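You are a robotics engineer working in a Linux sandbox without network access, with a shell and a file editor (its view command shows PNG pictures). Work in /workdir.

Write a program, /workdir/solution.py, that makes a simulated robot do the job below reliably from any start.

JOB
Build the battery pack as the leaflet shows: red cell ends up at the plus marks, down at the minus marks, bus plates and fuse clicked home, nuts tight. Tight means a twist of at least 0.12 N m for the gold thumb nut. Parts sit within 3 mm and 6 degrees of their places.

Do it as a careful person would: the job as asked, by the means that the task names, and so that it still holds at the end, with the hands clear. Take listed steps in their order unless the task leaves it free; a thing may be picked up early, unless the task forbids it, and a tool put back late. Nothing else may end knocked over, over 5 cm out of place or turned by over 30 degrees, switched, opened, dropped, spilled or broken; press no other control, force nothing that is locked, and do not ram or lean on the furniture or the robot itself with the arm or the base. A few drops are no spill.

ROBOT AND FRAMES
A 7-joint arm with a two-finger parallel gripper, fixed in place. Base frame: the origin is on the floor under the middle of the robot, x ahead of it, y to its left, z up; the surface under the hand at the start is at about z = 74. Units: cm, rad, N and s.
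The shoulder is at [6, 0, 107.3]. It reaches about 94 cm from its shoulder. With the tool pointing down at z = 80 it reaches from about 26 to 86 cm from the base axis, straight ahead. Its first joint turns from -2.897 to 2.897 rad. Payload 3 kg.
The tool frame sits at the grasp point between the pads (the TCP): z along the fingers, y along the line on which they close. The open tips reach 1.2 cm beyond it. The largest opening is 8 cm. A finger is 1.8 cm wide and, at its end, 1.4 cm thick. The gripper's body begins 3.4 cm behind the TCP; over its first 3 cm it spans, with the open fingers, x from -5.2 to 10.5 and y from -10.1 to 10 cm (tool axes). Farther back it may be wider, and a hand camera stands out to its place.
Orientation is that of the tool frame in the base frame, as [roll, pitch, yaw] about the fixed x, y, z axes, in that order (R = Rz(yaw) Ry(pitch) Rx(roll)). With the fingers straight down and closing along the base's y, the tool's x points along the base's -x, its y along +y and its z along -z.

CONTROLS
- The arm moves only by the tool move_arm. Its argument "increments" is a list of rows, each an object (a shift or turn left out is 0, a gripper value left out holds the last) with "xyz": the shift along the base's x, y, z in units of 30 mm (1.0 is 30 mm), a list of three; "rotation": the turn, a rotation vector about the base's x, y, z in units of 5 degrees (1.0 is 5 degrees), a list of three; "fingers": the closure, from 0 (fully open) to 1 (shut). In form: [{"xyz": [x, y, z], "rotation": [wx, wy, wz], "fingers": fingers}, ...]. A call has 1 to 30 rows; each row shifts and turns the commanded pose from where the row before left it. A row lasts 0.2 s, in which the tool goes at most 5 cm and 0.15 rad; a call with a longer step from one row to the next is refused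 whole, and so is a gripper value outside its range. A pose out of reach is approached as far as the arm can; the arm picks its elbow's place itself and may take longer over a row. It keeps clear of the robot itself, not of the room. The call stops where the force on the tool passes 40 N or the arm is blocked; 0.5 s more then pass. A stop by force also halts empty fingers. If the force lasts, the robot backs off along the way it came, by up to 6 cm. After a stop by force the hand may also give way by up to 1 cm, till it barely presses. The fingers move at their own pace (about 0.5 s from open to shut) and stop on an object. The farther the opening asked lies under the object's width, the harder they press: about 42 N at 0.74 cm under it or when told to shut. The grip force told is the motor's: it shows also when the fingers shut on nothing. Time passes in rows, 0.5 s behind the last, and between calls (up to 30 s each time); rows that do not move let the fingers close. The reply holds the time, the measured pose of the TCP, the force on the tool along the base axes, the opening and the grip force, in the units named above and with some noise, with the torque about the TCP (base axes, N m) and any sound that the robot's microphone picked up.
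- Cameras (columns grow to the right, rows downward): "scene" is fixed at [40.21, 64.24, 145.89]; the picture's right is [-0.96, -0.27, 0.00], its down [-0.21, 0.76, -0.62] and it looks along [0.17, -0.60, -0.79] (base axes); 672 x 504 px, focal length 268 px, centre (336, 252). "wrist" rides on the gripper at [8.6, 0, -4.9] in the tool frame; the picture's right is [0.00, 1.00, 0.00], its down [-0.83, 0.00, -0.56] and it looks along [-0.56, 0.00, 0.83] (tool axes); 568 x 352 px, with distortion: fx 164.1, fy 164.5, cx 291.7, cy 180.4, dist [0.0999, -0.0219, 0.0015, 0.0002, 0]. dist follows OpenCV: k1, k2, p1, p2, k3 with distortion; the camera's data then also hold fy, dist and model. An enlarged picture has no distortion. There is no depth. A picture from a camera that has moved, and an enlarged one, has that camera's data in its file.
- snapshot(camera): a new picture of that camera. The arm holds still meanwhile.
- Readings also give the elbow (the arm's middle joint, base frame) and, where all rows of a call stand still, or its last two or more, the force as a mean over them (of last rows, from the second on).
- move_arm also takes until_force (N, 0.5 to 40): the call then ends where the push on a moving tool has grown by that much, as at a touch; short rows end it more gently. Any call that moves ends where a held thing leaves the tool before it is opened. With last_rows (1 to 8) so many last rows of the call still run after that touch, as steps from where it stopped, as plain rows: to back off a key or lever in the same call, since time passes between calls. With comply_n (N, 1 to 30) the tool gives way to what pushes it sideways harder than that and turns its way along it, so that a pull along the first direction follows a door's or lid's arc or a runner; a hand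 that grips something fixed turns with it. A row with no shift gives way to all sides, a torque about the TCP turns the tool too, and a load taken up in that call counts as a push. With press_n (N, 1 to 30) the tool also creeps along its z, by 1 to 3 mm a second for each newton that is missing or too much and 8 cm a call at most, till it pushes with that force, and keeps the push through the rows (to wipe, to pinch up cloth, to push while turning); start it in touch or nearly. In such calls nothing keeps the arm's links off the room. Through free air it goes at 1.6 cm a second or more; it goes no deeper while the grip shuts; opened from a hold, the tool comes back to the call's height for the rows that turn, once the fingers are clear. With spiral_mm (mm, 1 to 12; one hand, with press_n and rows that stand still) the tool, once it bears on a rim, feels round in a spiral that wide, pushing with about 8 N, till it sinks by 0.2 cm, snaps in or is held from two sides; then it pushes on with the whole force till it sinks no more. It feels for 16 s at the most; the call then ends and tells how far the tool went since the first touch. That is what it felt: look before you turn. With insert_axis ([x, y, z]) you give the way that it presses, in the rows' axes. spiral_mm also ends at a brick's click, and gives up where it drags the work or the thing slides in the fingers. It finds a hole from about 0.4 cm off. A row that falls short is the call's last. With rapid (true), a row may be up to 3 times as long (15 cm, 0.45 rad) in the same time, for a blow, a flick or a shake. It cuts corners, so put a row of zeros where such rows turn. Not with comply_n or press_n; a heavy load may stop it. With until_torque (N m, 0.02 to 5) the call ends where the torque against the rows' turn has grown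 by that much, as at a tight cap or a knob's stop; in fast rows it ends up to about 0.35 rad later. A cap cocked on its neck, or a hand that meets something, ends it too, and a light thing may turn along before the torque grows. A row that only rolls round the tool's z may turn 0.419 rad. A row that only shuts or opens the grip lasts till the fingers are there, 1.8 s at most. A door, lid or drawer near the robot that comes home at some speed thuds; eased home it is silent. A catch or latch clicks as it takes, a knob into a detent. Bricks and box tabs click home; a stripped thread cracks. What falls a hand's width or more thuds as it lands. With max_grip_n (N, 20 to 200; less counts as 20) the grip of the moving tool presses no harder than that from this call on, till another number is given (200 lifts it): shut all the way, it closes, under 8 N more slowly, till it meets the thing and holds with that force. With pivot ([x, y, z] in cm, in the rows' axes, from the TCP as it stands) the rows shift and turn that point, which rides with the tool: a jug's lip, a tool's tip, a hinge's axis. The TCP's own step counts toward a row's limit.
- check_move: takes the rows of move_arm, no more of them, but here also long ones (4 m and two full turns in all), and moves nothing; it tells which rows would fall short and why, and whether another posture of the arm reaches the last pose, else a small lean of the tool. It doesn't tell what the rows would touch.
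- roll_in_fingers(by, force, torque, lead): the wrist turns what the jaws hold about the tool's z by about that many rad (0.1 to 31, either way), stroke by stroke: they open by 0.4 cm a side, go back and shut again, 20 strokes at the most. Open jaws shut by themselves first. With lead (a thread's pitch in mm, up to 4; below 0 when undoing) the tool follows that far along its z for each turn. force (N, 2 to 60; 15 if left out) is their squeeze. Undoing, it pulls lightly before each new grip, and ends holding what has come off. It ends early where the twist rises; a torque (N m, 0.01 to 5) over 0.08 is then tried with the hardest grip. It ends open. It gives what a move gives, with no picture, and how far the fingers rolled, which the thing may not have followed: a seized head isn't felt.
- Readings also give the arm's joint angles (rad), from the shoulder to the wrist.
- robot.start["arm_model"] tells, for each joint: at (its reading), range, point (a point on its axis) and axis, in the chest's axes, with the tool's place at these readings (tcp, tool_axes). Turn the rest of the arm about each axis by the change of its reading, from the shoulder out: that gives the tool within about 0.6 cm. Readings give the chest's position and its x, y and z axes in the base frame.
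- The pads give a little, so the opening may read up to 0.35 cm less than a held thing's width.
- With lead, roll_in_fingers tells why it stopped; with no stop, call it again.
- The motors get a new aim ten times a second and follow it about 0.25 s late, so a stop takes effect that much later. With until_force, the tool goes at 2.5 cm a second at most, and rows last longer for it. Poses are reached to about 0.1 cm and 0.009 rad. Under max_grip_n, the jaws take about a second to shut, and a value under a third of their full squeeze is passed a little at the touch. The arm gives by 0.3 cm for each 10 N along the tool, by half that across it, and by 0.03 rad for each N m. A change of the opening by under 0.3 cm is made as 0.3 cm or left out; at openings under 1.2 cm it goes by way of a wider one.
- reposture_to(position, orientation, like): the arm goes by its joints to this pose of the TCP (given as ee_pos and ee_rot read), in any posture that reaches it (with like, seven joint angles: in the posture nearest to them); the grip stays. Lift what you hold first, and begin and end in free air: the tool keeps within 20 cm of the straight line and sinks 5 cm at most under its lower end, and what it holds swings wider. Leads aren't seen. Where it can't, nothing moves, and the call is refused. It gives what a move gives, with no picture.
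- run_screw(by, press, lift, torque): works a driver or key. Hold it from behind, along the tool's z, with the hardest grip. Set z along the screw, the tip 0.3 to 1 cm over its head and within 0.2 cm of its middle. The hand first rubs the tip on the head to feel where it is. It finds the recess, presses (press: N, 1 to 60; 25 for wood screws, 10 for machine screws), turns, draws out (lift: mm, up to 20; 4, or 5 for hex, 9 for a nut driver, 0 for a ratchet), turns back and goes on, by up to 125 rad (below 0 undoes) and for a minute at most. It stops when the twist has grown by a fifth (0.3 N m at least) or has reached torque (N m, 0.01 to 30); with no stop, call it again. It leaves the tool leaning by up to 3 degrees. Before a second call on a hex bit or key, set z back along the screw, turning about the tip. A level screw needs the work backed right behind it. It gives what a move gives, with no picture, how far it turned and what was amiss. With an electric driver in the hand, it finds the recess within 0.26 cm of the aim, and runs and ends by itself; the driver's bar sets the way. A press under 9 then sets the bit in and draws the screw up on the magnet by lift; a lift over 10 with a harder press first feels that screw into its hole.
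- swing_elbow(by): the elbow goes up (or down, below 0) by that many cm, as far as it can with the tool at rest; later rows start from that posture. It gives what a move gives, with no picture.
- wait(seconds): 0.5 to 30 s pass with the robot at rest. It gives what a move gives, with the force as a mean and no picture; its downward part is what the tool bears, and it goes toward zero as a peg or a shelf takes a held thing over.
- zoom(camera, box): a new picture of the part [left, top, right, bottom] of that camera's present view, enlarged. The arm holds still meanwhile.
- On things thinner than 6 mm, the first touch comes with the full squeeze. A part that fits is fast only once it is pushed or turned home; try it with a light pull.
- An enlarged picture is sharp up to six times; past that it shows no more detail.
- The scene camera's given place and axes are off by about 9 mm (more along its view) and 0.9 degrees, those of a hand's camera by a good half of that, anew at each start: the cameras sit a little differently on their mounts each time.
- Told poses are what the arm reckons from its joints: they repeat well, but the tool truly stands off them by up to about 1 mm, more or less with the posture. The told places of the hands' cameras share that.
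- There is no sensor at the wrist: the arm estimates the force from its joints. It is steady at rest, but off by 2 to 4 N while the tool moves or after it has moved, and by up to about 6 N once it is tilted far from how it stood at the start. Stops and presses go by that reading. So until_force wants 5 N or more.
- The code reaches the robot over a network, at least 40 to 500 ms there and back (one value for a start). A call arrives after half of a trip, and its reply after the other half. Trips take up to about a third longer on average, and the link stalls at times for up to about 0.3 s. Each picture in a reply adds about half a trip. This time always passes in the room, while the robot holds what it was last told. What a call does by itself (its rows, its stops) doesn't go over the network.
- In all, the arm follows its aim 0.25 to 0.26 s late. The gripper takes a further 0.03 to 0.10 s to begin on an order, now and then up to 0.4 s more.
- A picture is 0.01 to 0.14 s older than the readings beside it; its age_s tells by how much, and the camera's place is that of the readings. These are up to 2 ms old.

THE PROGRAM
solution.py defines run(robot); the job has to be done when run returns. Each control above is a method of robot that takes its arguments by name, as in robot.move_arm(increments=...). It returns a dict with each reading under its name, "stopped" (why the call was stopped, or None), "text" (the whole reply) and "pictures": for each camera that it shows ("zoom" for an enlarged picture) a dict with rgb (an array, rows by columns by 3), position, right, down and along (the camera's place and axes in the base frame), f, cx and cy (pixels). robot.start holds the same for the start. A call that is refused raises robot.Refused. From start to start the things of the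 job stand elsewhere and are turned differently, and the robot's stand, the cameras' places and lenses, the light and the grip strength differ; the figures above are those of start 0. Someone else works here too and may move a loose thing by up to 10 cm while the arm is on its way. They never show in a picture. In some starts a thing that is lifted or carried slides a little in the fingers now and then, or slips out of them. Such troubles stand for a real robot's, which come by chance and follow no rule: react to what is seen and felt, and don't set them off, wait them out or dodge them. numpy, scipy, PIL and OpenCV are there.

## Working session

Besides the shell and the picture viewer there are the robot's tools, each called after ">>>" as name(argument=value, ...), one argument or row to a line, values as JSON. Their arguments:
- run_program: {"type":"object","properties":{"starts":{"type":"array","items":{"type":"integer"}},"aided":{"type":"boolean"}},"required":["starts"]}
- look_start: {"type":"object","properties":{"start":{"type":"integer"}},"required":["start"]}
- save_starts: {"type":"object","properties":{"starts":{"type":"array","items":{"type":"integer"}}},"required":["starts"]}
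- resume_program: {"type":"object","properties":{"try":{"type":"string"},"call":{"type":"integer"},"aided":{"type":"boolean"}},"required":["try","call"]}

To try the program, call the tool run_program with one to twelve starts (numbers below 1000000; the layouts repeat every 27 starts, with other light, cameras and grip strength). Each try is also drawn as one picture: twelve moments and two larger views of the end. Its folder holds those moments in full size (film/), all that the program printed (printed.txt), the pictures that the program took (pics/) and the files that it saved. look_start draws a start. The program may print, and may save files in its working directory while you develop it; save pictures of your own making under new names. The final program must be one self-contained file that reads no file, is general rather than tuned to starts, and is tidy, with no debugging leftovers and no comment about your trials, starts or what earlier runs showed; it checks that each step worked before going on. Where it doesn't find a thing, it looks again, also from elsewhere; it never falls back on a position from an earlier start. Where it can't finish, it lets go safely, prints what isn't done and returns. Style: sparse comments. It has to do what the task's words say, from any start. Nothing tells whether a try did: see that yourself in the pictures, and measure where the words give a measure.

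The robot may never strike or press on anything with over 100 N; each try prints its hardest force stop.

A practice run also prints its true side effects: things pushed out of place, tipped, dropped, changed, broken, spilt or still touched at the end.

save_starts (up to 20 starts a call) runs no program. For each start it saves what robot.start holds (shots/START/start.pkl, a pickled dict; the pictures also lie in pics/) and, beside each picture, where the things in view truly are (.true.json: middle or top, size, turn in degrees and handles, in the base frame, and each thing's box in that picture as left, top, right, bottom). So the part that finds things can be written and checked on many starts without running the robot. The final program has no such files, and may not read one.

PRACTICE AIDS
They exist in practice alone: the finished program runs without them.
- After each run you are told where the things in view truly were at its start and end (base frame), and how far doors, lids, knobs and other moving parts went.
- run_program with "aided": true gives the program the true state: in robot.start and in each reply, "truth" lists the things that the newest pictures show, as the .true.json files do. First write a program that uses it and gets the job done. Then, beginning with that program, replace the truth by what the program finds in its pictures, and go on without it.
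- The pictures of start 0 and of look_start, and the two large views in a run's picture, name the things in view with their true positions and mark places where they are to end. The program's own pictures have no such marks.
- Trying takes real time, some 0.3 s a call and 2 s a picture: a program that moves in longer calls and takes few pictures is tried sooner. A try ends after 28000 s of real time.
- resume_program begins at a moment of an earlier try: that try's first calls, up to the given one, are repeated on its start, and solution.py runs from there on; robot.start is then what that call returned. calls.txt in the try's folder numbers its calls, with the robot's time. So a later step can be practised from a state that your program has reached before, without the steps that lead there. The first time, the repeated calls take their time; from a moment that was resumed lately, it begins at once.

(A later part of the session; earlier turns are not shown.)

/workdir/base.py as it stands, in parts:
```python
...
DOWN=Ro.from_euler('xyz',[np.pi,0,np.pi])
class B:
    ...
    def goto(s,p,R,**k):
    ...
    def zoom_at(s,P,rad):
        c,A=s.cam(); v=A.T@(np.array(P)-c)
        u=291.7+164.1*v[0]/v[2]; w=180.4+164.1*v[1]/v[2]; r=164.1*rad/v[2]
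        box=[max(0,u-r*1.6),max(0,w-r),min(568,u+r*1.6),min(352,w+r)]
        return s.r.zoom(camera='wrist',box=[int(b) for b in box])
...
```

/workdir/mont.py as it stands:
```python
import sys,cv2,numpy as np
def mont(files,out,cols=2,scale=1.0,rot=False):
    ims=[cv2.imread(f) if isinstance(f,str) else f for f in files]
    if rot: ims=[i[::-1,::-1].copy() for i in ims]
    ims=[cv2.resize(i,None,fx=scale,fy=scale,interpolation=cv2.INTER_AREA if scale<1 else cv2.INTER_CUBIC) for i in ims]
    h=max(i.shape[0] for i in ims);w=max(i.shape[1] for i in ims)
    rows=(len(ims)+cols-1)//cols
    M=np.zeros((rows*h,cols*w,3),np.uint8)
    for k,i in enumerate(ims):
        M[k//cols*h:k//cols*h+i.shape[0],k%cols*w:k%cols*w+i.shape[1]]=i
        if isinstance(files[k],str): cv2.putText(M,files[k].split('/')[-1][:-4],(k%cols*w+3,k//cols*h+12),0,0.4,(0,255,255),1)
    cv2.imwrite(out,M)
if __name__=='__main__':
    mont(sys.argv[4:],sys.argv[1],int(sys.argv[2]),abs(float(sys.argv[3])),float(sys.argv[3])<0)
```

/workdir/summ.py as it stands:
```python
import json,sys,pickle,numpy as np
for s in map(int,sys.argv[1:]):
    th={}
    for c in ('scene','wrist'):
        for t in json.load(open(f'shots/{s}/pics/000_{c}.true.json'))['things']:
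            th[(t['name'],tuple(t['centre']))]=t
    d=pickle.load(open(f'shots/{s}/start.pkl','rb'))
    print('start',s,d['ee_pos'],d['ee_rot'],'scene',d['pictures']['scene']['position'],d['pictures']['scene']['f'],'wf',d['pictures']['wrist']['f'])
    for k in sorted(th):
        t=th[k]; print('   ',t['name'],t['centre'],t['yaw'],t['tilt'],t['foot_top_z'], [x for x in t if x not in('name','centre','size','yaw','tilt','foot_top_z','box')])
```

View /workdir/pics/m.png

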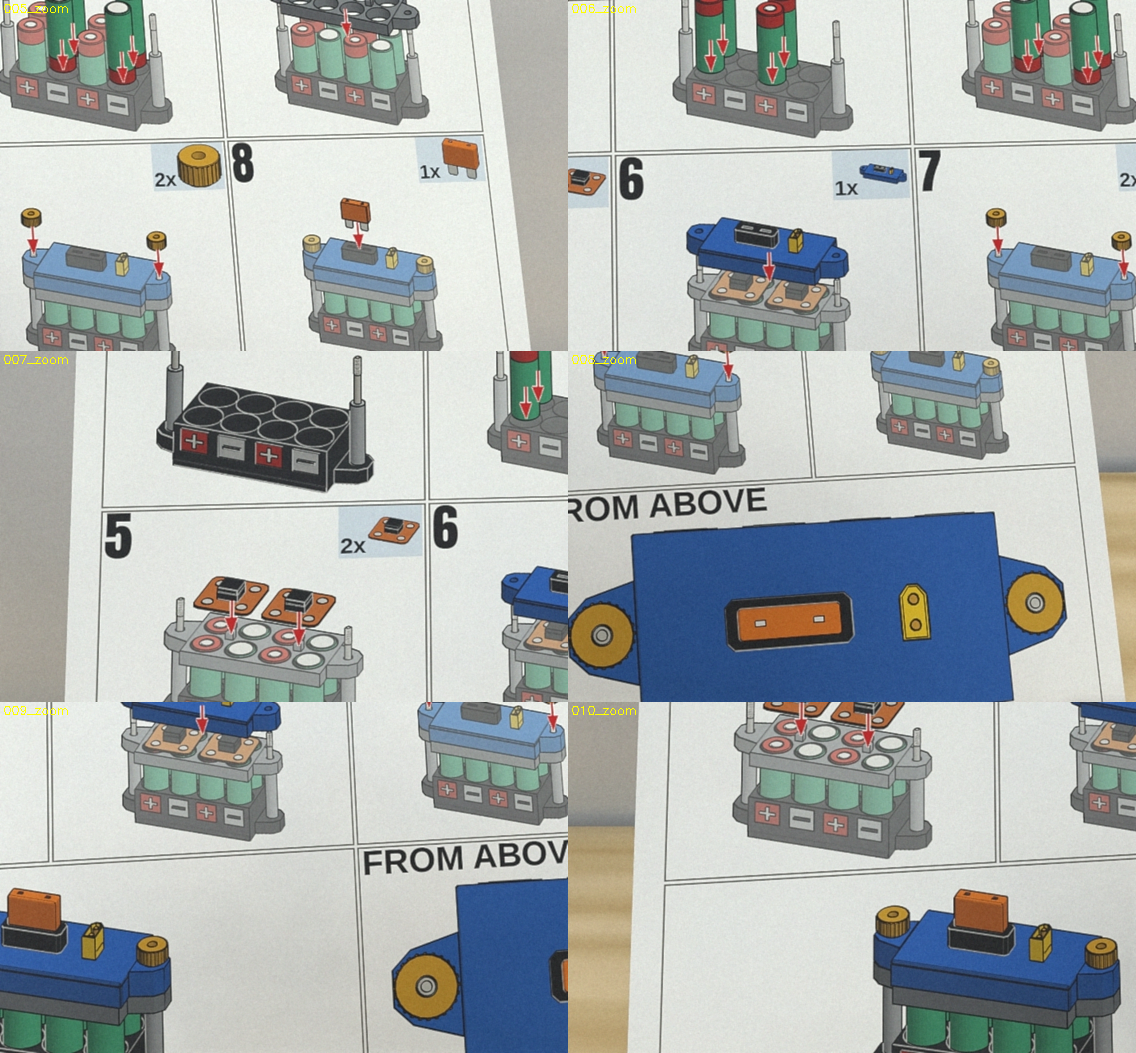

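View /workdir/pics/m2.png

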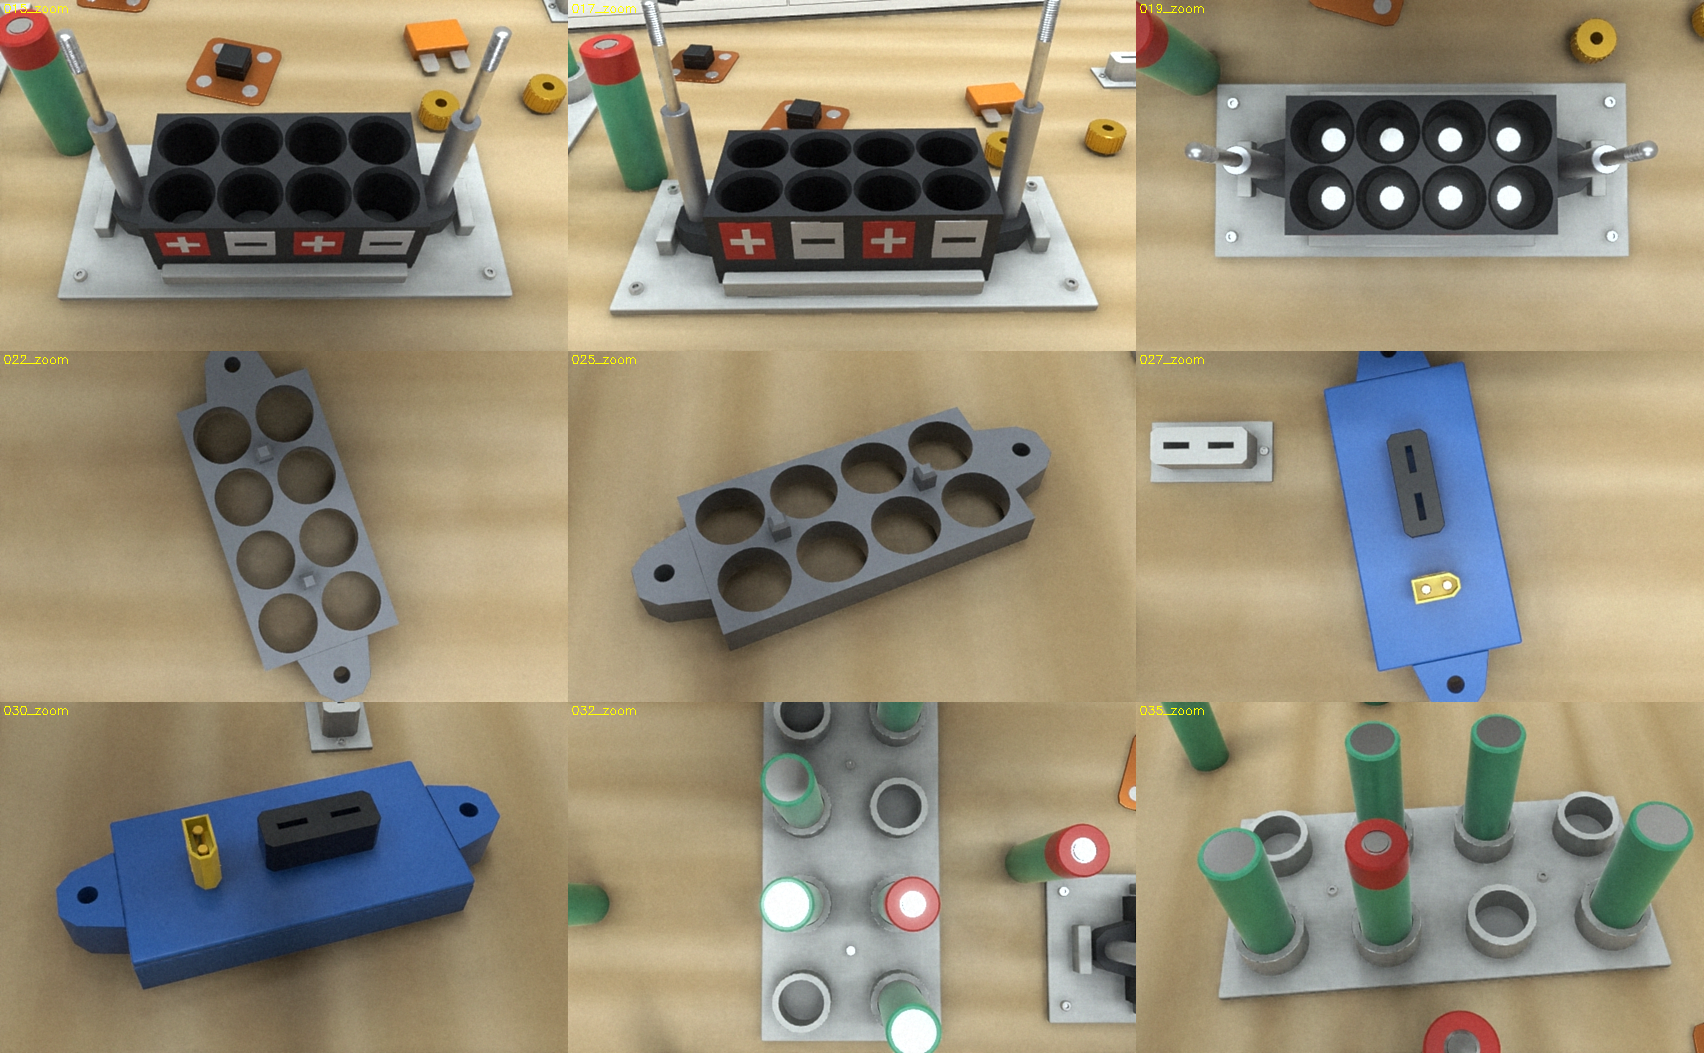

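```bash
cd /workdir; python3 summ.py 6 7 8 9 10 11 12 13 | cut -c1-140; python3 mont.py pics/m.png 4 0.7 $(for i in 2 3 4 5 6 7 8 9 10 11 12 13; do echo shots/$i/pics/000_scene.png; done)
```

```text
start 6 [0.53, 48.14, 105.72] [3.14, 0.0, -3.142] scene [ 39.59  64.62 145.75] 309.0 wf 164.1
    blue pack lid [34.2, 52.3, 75.7] -20.0 0 [74.0, 77.3] []
    copper bus plate [48.4, 69.8, 74.6] 19.0 0 [74.0, 75.2] []
    copper bus plate [56.2, 62.0, 74.6] 139.0 0 [74.0, 75.2] []
    gold thumb nut [50.1, 61.1, 74.6] 70.0 0 [74.0, 75.2] []
    gold thumb nut [56.4, 43.8, 74.6] 64.0 0 [74.0, 75.2] []
    grey cell spacer [46.0, 36.8, 75.0] -159.0 0 [74.0, 75.9] []
    lithium cell [20.3, 64.7, 77.5] 2.0 0 [74.0, 81.0] []
    lithium cell [31.7, 65.2, 77.9] 135.0 180 [74.4, 81.4] []
    lithium cell [31.7, 72.0, 77.9] 135.0 180 [74.4, 81.4] []
    lithium cell [35.1, 75.4, 77.9] 135.0 180 [74.4, 81.4] []
    lithium cell [37.1, 62.4, 77.5] 92.0 0 [74.0, 81.0] []
    lithium cell [37.9, 68.6, 77.9] -78.0 0 [74.4, 81.4] []
    lithium cell [38.5, 78.8, 77.9] 135.0 0 [74.4, 81.4] []
    lithium cell [41.9, 75.4, 77.9] 135.0 180 [74.4, 81.4] []
    orange fuse [54.7, 55.6, 74.4] 127.0 90 [74.0, 74.9] []
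start 7 [46.18, 4.42, 103.22] [-3.141, 0.0, 3.141] scene [ 22.85  49.49 130.09] 314.9 wf 164.1
    blue pack lid [61.6, -6.9, 75.7] -112.0 0 [74.0, 77.3] []
    cell holder [56.0, 12.0, 79.4] -90.0 0 [74.4, 84.5] []
    copper bus plate [67.0, 13.3, 74.6] -90.0 0 [74.0, 75.2] []
    copper bus plate [67.8, 20.0, 74.6] -66.0 0 [74.0, 75.2] []
    gold thumb nut [48.3, 6.7, 74.6] -52.0 0 [74.0, 75.2] []
    gold thumb nut [73.6, 19.2, 74.6] -144.0 0 [74.0, 75.2] []
    grey cell spacer [40.6, 8.1, 75.0] -84.0 0 [74.0, 75.9] []
    lithium cell [42.6, 37.2, 77.5] 29.0 0 [74.0, 81.0] []
    lithium cell [53.5, 28.7, 77.9] 90.0 180 [74.4, 81.4] []
    lithium cell [58.3, 28.7, 77.9] 90.0 0 [74.4, 81.4] []
    lithium cell [58.3, 33.5, 77.9] 90.0 180 [74.4, 81.4] []
    lithium cell [63.1, 28.7, 77.9] 90.0 0 [74.4, 81.4] []
    lithium cell [63.1, 33.5, 77.9] 90.0 180 [74.4, 81.4] []
    lithium cell [66.3, 41.7, 77.5] 62.0 0 [74.0, 81.0] []
    lithium cell [67.9, 28.7, 77.9] 90.0 180 [74.4, 81.4] []
    orange fuse [69.1, 4.7, 74.4] 125.0 90 [74.0, 74.9] []
start 8 [40.47, 15.6, 108.64] [3.141, 0.0, -3.141] scene [ 40.74  64.46 146.01] 301.4 wf 164.1
    blue pack lid [76.0, -14.5, 75.7] -96.0 0 [74.0, 77.3] []
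    copper bus plate [84.1, 14.4, 74.6] -60.0 0 [74.0, 75.2] []
    copper bus plate [87.1, 2.1, 74.6] -96.0 0 [74.0, 75.2] []
    gold thumb nut [80.4, 2.7, 74.6] -59.0 0 [74.0, 75.2] []
    gold thumb nut [87.3, -3.6, 74.6] 118.0 0 [74.0, 75.2] []
    grey cell spacer [64.6, -18.0, 75.0] -64.0 0 [74.0, 75.9] []
    lithium cell [62.3, 26.3, 77.5] -49.0 0 [74.0, 81.0] []
    lithium cell [68.5, 23.7, 77.9] 90.0 180 [74.4, 81.4] []
    lithium cell [73.3, 28.5, 77.9] 90.0 180 [74.4, 81.4] []
    lithium cell [73.6, 17.0, 75.4] -152.0 85 [73.8, 76.9] []
    lithium cell [77.5, 17.2, 75.0] 0.0 90 [73.8, 76.3] []
    lithium cell [78.1, 28.5, 77.9] 90.0 180 [74.4, 81.4] []
    lithium cell [82.9, 23.7, 77.9] 90.0 180 [74.4, 81.4] []
    lithium cell [83.7, 36.5, 77.5] 93.0 0 [74.0, 81.0] []
    orange fuse [84.3, -16.6, 74.4] -9.0 90 [74.0, 74.9] []
start 9 [18.55, 34.87, 109.16] [-3.141, 0.0, -3.141] scene [  5.27  64.25 129.9 ] 225.2 wf 164.1
    blue pack lid [32.2, 38.1, 75.7] 180.0 0 [74.0, 77.3] []
    cell holder [34.7, 51.6, 79.4] -45.0 0 [74.4, 84.5] []
    copper bus plate [38.0, 66.8, 74.6] -77.0 0 [74.0, 75.2] []
    copper bus plate [42.3, 60.6, 74.6] -146.0 0 [74.0, 75.2] []
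    gold thumb nut [48.4, 45.0, 74.6] -74.0 0 [74.0, 75.2] []
    gold thumb nut [51.6, 59.1, 74.6] -8.0 0 [74.0, 75.2] []
    grey cell spacer [55.1, 37.3, 75.0] 143.0 0 [74.0, 75.9] []
    lithium cell [19.6, 55.2, 77.5] -96.0 0 [74.0, 81.0] []
    lithium cell [21.1, 61.7, 77.9] 135.0 180 [74.4, 81.4] []
    lithium cell [21.1, 68.4, 77.9] 135.0 180 [74.4, 81.4] []
    lithium cell [24.5, 71.8, 77.9] 135.0 180 [74.4, 81.4] []
    lithium cell [27.9, 68.4, 77.9] 135.0 0 [74.4, 81.4] []
    lithium cell [27.9, 75.2, 77.9] 135.0 0 [74.4, 81.4] []
    lithium cell [29.4, 60.5, 75.3] -104.0 85 [73.8, 76.9] []
    lithium cell [31.3, 71.8, 77.9] 135.0 180 [74.4, 81.4] []
    orange fuse [62.8, 45.3, 74.4] 45.0 90 [74.0, 74.9] []
start 10 [-3.85, 40.89, 102.31] [3.142, 0.0, 3.142] scene [  5.    49.72 129.66] 267.3 wf 164.1
    blue pack lid [60.7, 32.9, 75.7] 102.0 0 [74.0, 77.3] []
    copper bus plate [44.8, 62.0, 74.6] 129.0 0 [74.0, 75.2] []
    copper bus plate [50.1, 57.1, 74.6] 40.0 0 [74.0, 75.2] []
    gold thumb nut [56.4, 46.1, 74.6] 15.0 0 [74.0, 75.2] []
    gold thumb nut [63.5, 43.7, 74.6] 131.0 0 [74.0, 75.2] []
    grey cell spacer [50.7, 24.7, 75.0] -48.0 0 [74.0, 75.9] []
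    lithium cell [21.3, 61.1, 77.5] 36.0 0 [74.0, 81.0] []
    lithium cell [27.4, 70.2, 77.5] -15.0 0 [74.0, 81.0] []
    lithium cell [31.7, 58.1, 77.9] 135.0 180 [74.4, 81.4] []
    lithium cell [31.7, 64.9, 77.9] 135.0 180 [74.4, 81.4] []
    lithium cell [35.1, 61.5, 77.9] 135.0 0 [74.4, 81.4] []
    lithium cell [35.1, 68.3, 77.9] 135.0 180 [74.4, 81.4] []
    lithium cell [38.5, 64.9, 77.9] 135.0 0 [74.4, 81.4] []
    lithium cell [41.9, 68.3, 77.9] 135.0 180 [74.4, 81.4] []
    orange fuse [68.5, 42.1, 74.6] -94.0 90 [74.0, 75.1] []
start 11 [47.0, -17.26, 103.17] [3.141, 0.0, -3.141] scene [  5.91  64.73 146.04] 250.6 wf 164.1
    blue pack lid [63.8, -8.3, 75.7] -82.0 0 [74.0, 77.3] []
    cell holder [56.0, 17.0, 79.4] -90.0 0 [74.4, 84.5] []
    copper bus plate [65.1, 26.8, 74.6] -120.0 0 [74.0, 75.2] []
    copper bus plate [65.9, 17.2, 74.6] -169.0 0 [74.0, 75.2] []
    gold thumb nut [56.3, 2.0, 74.6] -77.0 0 [74.0, 75.2] []
    gold thumb nut [70.2, 7.7, 74.6] -76.0 0 [74.0, 75.2] []
    grey cell spacer [43.3, 6.7, 75.0] 71.0 0 [74.0, 75.9] []
    lithium cell [38.2, 39.8, 77.5] 146.0 0 [74.0, 81.0] []
    lithium cell [53.5, 33.7, 77.9] 90.0 180 [74.4, 81.4] []
    lithium cell [57.9, 47.7, 77.5] 104.0 0 [74.0, 81.0] []
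    lithium cell [58.3, 33.7, 77.9] 90.0 0 [74.4, 81.4] []
    lithium cell [58.3, 38.5, 77.9] 90.0 180 [74.4, 81.4] []
    lithium cell [63.1, 33.7, 77.9] 90.0 0 [74.4, 81.4] []
    lithium cell [63.1, 38.5, 77.9] 90.0 180 [74.4, 81.4] []
    lithium cell [67.9, 33.7, 77.9] 90.0 180 [74.4, 81.4] []
    orange fuse [72.6, -0.6, 74.5] -156.0 89 [74.0, 75.1] []
start 12 [25.11, 49.65, 106.19] [3.142, 0.001, -3.14] scene [ 39.63  49.78 129.69] 301.3 wf 164.1
    blue pack lid [53.4, 44.6, 75.7] -47.0 0 [74.0, 77.3] []
    cell holder [34.6, 51.6, 79.4] -45.0 0 [74.4, 84.5] []
    copper bus plate [36.0, 66.9, 74.6] -31.0 0 [74.0, 75.2] []
    copper bus plate [44.5, 62.4, 74.6] -51.0 0 [74.0, 75.2] []
    gold thumb nut [34.1, 42.9, 74.6] -123.0 0 [74.0, 75.2] []
    gold thumb nut [45.9, 44.0, 74.6] -40.0 0 [74.0, 75.2] []
    grey cell spacer [47.8, 31.3, 75.0] 127.0 0 [74.0, 75.9] []
    lithium cell [18.0, 74.9, 77.5] 73.0 0 [74.0, 81.0] []
    lithium cell [21.1, 61.7, 77.9] 135.0 180 [74.4, 81.4] []
    lithium cell [21.1, 68.4, 77.9] 135.0 180 [74.4, 81.4] []
    lithium cell [24.5, 65.1, 77.9] 135.0 0 [74.4, 81.4] []
    lithium cell [24.5, 71.8, 77.9] 135.0 180 [74.4, 81.4] []
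    lithium cell [27.9, 68.4, 77.9] 135.0 0 [74.4, 81.4] []
    lithium cell [31.3, 71.8, 77.9] 135.0 180 [74.4, 81.4] []
    lithium cell [32.5, 77.8, 77.5] 175.0 0 [74.0, 81.0] []
    orange fuse [49.5, 56.6, 74.4] 33.0 90 [74.0, 74.9] []
start 13 [-2.49, 40.97, 100.48] [3.142, 0.0, -3.142] scene [  5.02  64.41 129.77] 255.8 wf 164.1
    blue pack lid [63.1, 38.6, 75.7] -41.0 0 [74.0, 77.3] []
    copper bus plate [44.4, 61.2, 74.6] -166.0 0 [74.0, 75.2] []
    copper bus plate [53.2, 58.2, 74.6] -143.0 0 [74.0, 75.2] []
    gold thumb nut [55.7, 46.6, 74.6] -46.0 0 [74.0, 75.2] []
    gold thumb nut [60.8, 53.3, 74.6] -140.0 0 [74.0, 75.2] []
    grey cell spacer [51.0, 27.1, 75.0] -7.0 0 [74.0, 75.9] []
    lithium cell [23.3, 57.5, 75.0] -45.0 90 [73.6, 76.5] []
    lithium cell [31.7, 58.1, 77.9] 135.0 180 [74.4, 81.4] []
    lithium cell [31.7, 64.9, 77.9] 135.0 180 [74.4, 81.4] []
    lithium cell [35.1, 61.5, 77.9] 135.0 0 [74.4, 81.4] []
    lithium cell [35.1, 68.3, 77.9] 135.0 180 [74.4, 81.4] []
    lithium cell [38.5, 64.9, 77.9] 135.0 0 [74.4, 81.4] []
    lithium cell [41.9, 68.3, 77.9] 135.0 180 [74.4, 81.4] []
    lithium cell [43.3, 77.7, 77.5] 76.0 0 [74.0, 81.0] []
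    orange fuse [62.9, 48.1, 74.4] -96.0 90 [74.0, 74.9] []
```

View /workdir/pics/m.png

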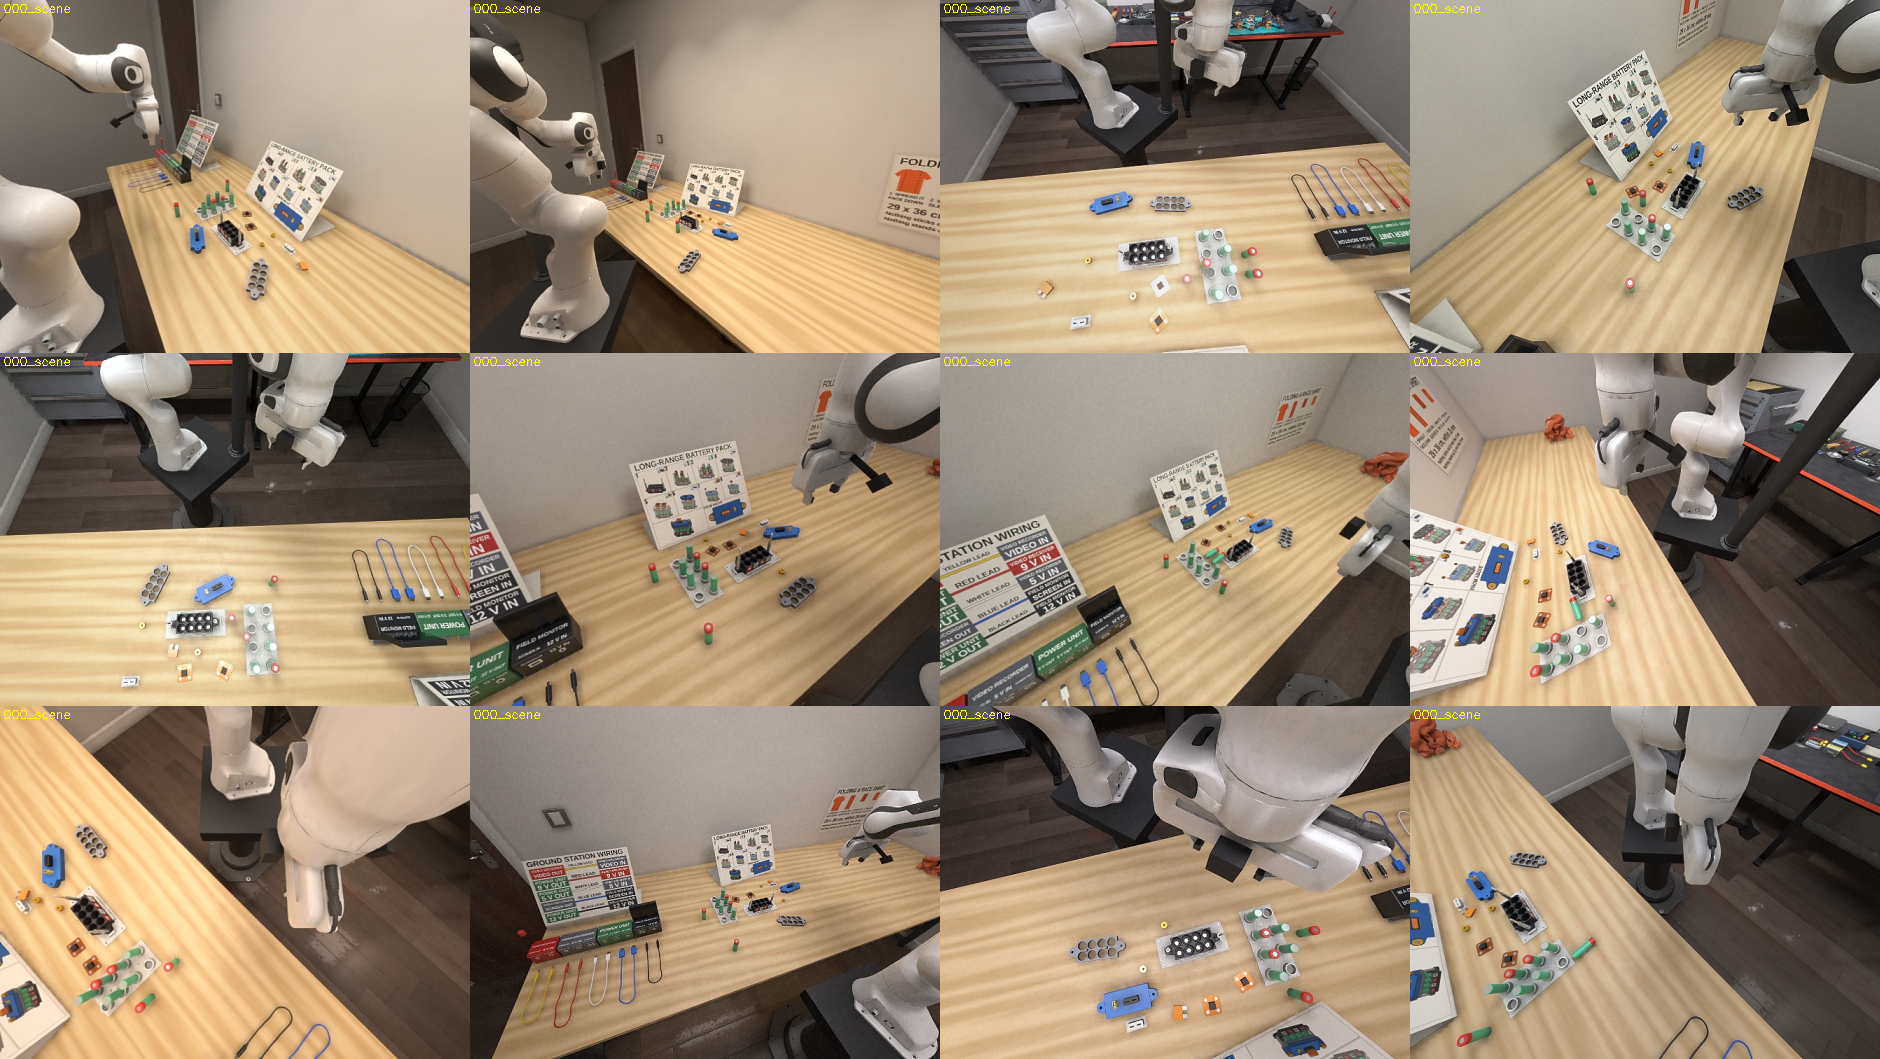

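```bash
cd /workdir; cat base.py > solution.py; cat >> solution.py <<'E'
def scene_zoom(robot,P,rad):
    c=robot.start['pictures']['scene']; d=np.array(P)-c['position']
    z=d@c['along'];u=c['cx']+c['f']*(d@c['right'])/z;v=c['cy']+c['f']*(d@c['down'])/z;r=c['f']*rad/z
    return robot.zoom(camera='scene',box=[int(u-r*4/3),int(v-r),int(u+r*4/3),int(v+r)])
def run(robot):
    b=B(robot)
    print(robot.start['truth'])
    b.goto([56,7,93.],DOWN)
    robot.zoom(camera='wrist',box=[180,190,400,330])
    robot.zoom(camera='wrist',box=[180,210,275,270])
    robot.move_arm(increments=[{'fingers':0.7}])
    robot.zoom(camera='wrist',box=[235,210,350,280])
    r=robot.move_arm(increments=[{'fingers':1}]); print(r['text'])
    robot.zoom(camera='wrist',box=[235,210,350,280])
    robot.move_arm(increments=[{'fingers':0}])
    for yaw in (0,1.6,0.8,-0.8,-1.57,-2.4,-3.14):
        if yaw==-3.14 or yaw<0: pass
        R=Ro.from_rotvec([0,0,-yaw])*DOWN
        b.goto([56,7,91.],R); print(b.st['text'])
        b.zoom_at([56,7,78],7)
    b.goto([56,7,91.],Ro.from_rotvec([0,0,1.5])*DOWN)
    b.goto([56,7,100.],DOWN); b.zoom_at([56,7,78],8)
    b.goto([50,0,92.],DOWN); b.zoom_at([56,7,78],8)
    b.goto([50,14,92.],DOWN); b.zoom_at([56,7,78],8)
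    b.goto([63,7,92.],DOWN); b.zoom_at([56,7,78],8)
    b.goto([50,15,110.],DOWN)
    for yaw in (0.66,0.66+1.57):
        b.goto([48,20,118.],Ro.from_rotvec([0,0,yaw])*DOWN)
        scene_zoom(robot,[48,20,124],13)
        scene_zoom(robot,[48,20,120],6)
E
```

```text
(no output)
```

>>> run_program(
  starts=[1],
  aided=true,
)

```text
start 1: the program crashed; ended at 45 s after 34 calls; force stops 0; side effects: none; picture: runs/005_start1/film.png
truly, at the start (base frame, cm): lithium cell middle [49.0, 35.4, 77.5], turned -12.0 degrees; lithium cell middle [58.3, 23.7, 77.9], turned 90.0 degrees; lithium cell middle [58.3, 28.5, 77.9], turned 90.0 degrees; lithium cell middle [53.5, 23.7, 77.9], turned 90.0 degrees; lithium cell middle [58.3, 39.8, 77.5], turned 49.0 degrees; lithium cell middle [60.4, 17.0, 77.5], turned 157.0 degrees; lithium cell middle [63.1, 28.5, 77.9], turned 90.0 degrees; lithium cell middle [67.9, 23.7, 77.9], turned 90.0 degrees; grey cell spacer middle [40.3, -3.5, 75.0], turned 19.0 degrees; blue pack lid middle [67.1, -18.7, 75.7], turned -169.0 degrees; copper bus plate middle [71.9, 16.8, 74.6], turned -99.0 degrees; copper bus plate middle [64.9, 9.6, 74.6], turned -106.0 degrees; gold thumb nut middle [61.5, -0.5, 74.6], turned -31.0 degrees; gold thumb nut middle [62.6, -5.9, 74.6], turned -175.0 degrees; orange fuse middle [66.1, -1.3, 74.4], turned 99.0 degrees; cell holder middle [56.0, 7.0, 79.4], turned -90.0 degrees
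truly, at the end (base frame, cm): lithium cell middle [49.0, 35.4, 77.5], turned -12.0 degrees; lithium cell middle [58.3, 23.7, 77.9], turned 90.0 degrees; lithium cell middle [58.3, 28.5, 77.9], turned 90.0 degrees; lithium cell middle [53.5, 23.7, 77.9], turned 90.0 degrees; lithium cell middle [58.3, 39.8, 77.5], turned 49.0 degrees; lithium cell middle [60.4, 17.0, 77.5], turned 157.0 degrees; lithium cell middle [63.1, 28.5, 77.9], turned 90.0 degrees; lithium cell middle [67.9, 23.7, 77.9], turned 90.0 degrees; grey cell spacer middle [40.3, -3.5, 75.0], turned 19.0 degrees; blue pack lid middle [67.1, -18.7, 75.7], turned -169.0 degrees; copper bus plate middle [71.9, 16.8, 74.6], turned -99.0 degrees; copper bus plate middle [64.9, 9.6, 74.6], turned -106.0 degrees; gold thumb nut middle [61.5, -0.5, 74.6], turned -31.0 degrees; gold thumb nut middle [62.6, -5.9, 74.6], turned -175.0 degrees; orange fuse middle [66.1, -1.3, 74.4], turned 99.0 degrees; cell holder middle [56.0, 7.0, 79.4], turned -90.0 degrees
.0, 1.0, 0.0], [0.0, 0.0, 1.0]]
t: 19.4
ee_pos: [56.02, 6.95, 90.91]
ee_rot: [3.138, 0.002, -2.346]
force: [-0.5, 1.8, -0.5]
torque: [-0.41, -0.03, 0.01]
gripper_width: 7.99
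grasp_force: 0.1
joint angles: [0.047, 0.129, 0.091, 2.375, -0.012, 0.639, -0.649]
elbow: [18.2, 1.28, 137.61]
joints allow a turn about the tool's z of: [2.793, -2.967]
chest position: [-0.0, 0.01, 107.31]
chest axes: [[1.0, 0.0, 0.0], [0.0, 1.0, 0.0], [0.0, 0.0, 1.0]]
t: 22.0
ee_pos: [56.06, 7.05, 91.01]
ee_rot: [3.138, 0.0, -1.571]
force: [-1.1, 0.4, -0.5]
torque: [-0.15, -0.12, -0.07]
gripper_width: 7.99
grasp_force: 0.0
joint angles: [-0.01, 0.131, 0.148, 2.372, -0.031, 0.646, -1.41]
elbow: [18.2, 1.09, 137.62]
joints allow a turn about the tool's z of: [3.491, -2.269]
chest position: [-0.0, 0.01, 107.31]
chest axes: [[1.0, 0.0, 0.0], [0.0, 1.0, 0.0], [0.0, 0.0, 1.0]]
t: 24.5
ee_pos: [55.98, 6.94, 91.0]
ee_rot: [-3.138, 0.002, -0.738]
force: [-0.2, 0.3, -1.0]
torque: [-0.14, 0.1, 0.04]
gripper_width: 7.99
grasp_force: 0.0
joint angles: [-0.075, 0.129, 0.211, 2.377, -0.04, 0.637, -2.238]
elbow: [18.09, 0.81, 137.6]
joints allow a turn about the tool's z of: [4.363, -1.396]
chest position: [-0.0, 0.01, 107.31]
chest axes: [[1.0, 0.0, 0.0], [0.0, 1.0, 0.0], [0.0, 0.0, 1.0]]
t: 27.0
ee_pos: [55.94, 6.99, 91.01]
ee_rot: [3.14, -0.003, -0.004]
force: [-0.2, 1.4, -0.1]
torque: [-0.2, 0.01, 0.04]
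gripper_width: 7.99
grasp_force: 0.1
joint angles: [-0.131, 0.129, 0.267, 2.381, -0.061, 0.635, -2.955]
elbow: [18.08, 0.62, 137.6]
joints allow a turn about the tool's z of: [5.061, -0.698]
chest position: [-0.0, 0.01, 107.31]
chest axes: [[1.0, 0.0, 0.0], [0.0, 1.0, 0.0], [0.0, 0.0, 1.0]]
Traceback (most recent call last):
  File "solution.py", line 57, in run
    scene_zoom(robot,[48,20,124],13)
    ~~~~~~~~~~^^^^^^^^^^^^^^^^^^^^^^
  File "solution.py", line 32, in scene_zoom
    return robot.zoom(camera='scene',box=[int(u-r*4/3),int(v-r),int(u+r*4/3),int(v+r)])
           ~~~~~~~~~~^^^^^^^^^^^^^^^^^^^^^^^^^^^^^^^^^^^^^^^^^^^^^^^^^^^^^^^^^^^^^^^^^^
Refused: -28 is not a number from 0 to 504
```

```bash
cd /workdir; d=$(ls -d runs/* | tail -1); cut -c1-600 $d/printed.txt | head -40; cd $d/pics; F=($(ls *zoom.png)); echo ${F[@]}; python3 /workdir/mont.py /workdir/pics/m.png 3 1 ${F[@]:0:15};  python3 /workdir/mont.py /workdir/pics/m2.png 2 1 ${F[@]:15:4}
```

```text
[{'name': 'lithium cell', 'centre': [49.0, 35.4, 77.5], 'size': [2.1, 2.1, 7.0], 'yaw': -12.0, 'tilt': 0, 'foot_top_z': [74.0, 81.0]}, {'name': 'lithium cell', 'centre': [58.3, 23.7, 77.9], 'size': [2.1, 2.1, 7.0], 'yaw': 90.0, 'tilt': 0, 'foot_top_z': [74.4, 81.4]}, {'name': 'lithium cell', 'centre': [58.3, 28.5, 77.9], 'size': [2.1, 2.1, 7.0], 'yaw': 90.0, 'tilt': 180, 'foot_top_z': [74.4, 81.4]}, {'name': 'lithium cell', 'centre': [53.5, 23.7, 77.9], 'size': [2.1, 2.1, 7.0], 'yaw': 90.0, 'tilt': 180, 'foot_top_z': [74.4, 81.4]}, {'name': 'lithium cell', 'centre': [58.3, 39.8, 77.5], 'size':
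t: 6.1
ee_pos: [55.99, 6.98, 93.04]
ee_rot: [-3.141, 0.0, 3.141]
force: [-0.2, 2.1, -0.3]
mean force: [-0.26, 2.06, -0.19]
torque: [-0.36, -0.02, 0.0]
gripper_width: 0.0
grasp_force: 21.5
joint angles: [0.115, 0.084, 0.024, 2.367, -0.003, 0.689, 0.14]
elbow: [16.81, 1.4, 138.12]
joints allow a turn about the tool's z of: [1.92, -3.84]
chest position: [-0.0, 0.01, 107.31]
chest axes: [[1.0, 0.0, 0.0], [0.0, 1.0, 0.0], [0.0, 0.0, 1.0]]
t: 9.2
ee_pos: [55.96, 6.98, 91.04]
ee_rot: [-3.141, 0.0, 3.141]
force: [0.4, 0.7, -0.6]
torque: [-0.09, 0.13, 0.08]
gripper_width: 7.99
grasp_force: 0.1
joint angles: [0.115, 0.126, 0.024, 2.377, -0.005, 0.639, 0.141]
elbow: [18.0, 1.6, 137.58]
joints allow a turn about the tool's z of: [1.92, -3.84]
chest position: [-0.01, 0.01, 107.31]
chest axes: [[1.0, 0.0, 0.0001], [0.0, 1.0, 0.0], [-0.0001, 0.0, 1.0]]
t: 13.1
ee_pos: [56.0, 6.99, 91.05]
ee_rot: [-3.14, 0.004, 1.538]
force: [-0.7, 2.5, -0.1]
torque: [-0.39, -0.02, -0.05]
gripper_width: 7.99
grasp_force: 0.1
joint angles: [0.23, 0.127, -0.091, 2.375, 0.014, 0.642, 1.733]
elbow: [17.99, 2.1, 137.61]
joints allow a turn about the tool's z of: [0.349, -5.411]
chest position: [-0.0, 0.01, 107.31]
chest axes: [[1.0, 0.0, 0.0], [0.0, 1.0, 0.0], [0.0, 0.0, 1.0]]
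t: 15.6
ee_pos: [56.03, 6.98, 90.96]
002_zoom.png 003_zoom.png 005_zoom.png 008_zoom.png 011_zoom.png 014_zoom.png 016_zoom.png 019_zoom.png 021_zoom.png 024_zoom.png 026_zoom.png 030_zoom.png 033_zoom.png 035_zoom.png 037_zoom.pngTraceback (most recent call last):
  File "/workdir/mont.py", line 14, in <module>
    mont(sys.argv[4:],sys.argv[1],int(sys.argv[2]),abs(float(sys.argv[3])),float(sys.argv[3])<0)
    ~~~~^^^^^^^^^^^^^^^^^^^^^^^^^^^^^^^^^^^^^^^^^^^^^^^^^^^^^^^^^^^^^^^^^^^^^^^^^^^^^^^^^^^^^^^^
  File "/workdir/mont.py", line 6, in mont
    h=max(i.shape[0] for i in ims);w=max(i.shape[1] for i in ims)
ValueError: max() iterable argument is empty
```

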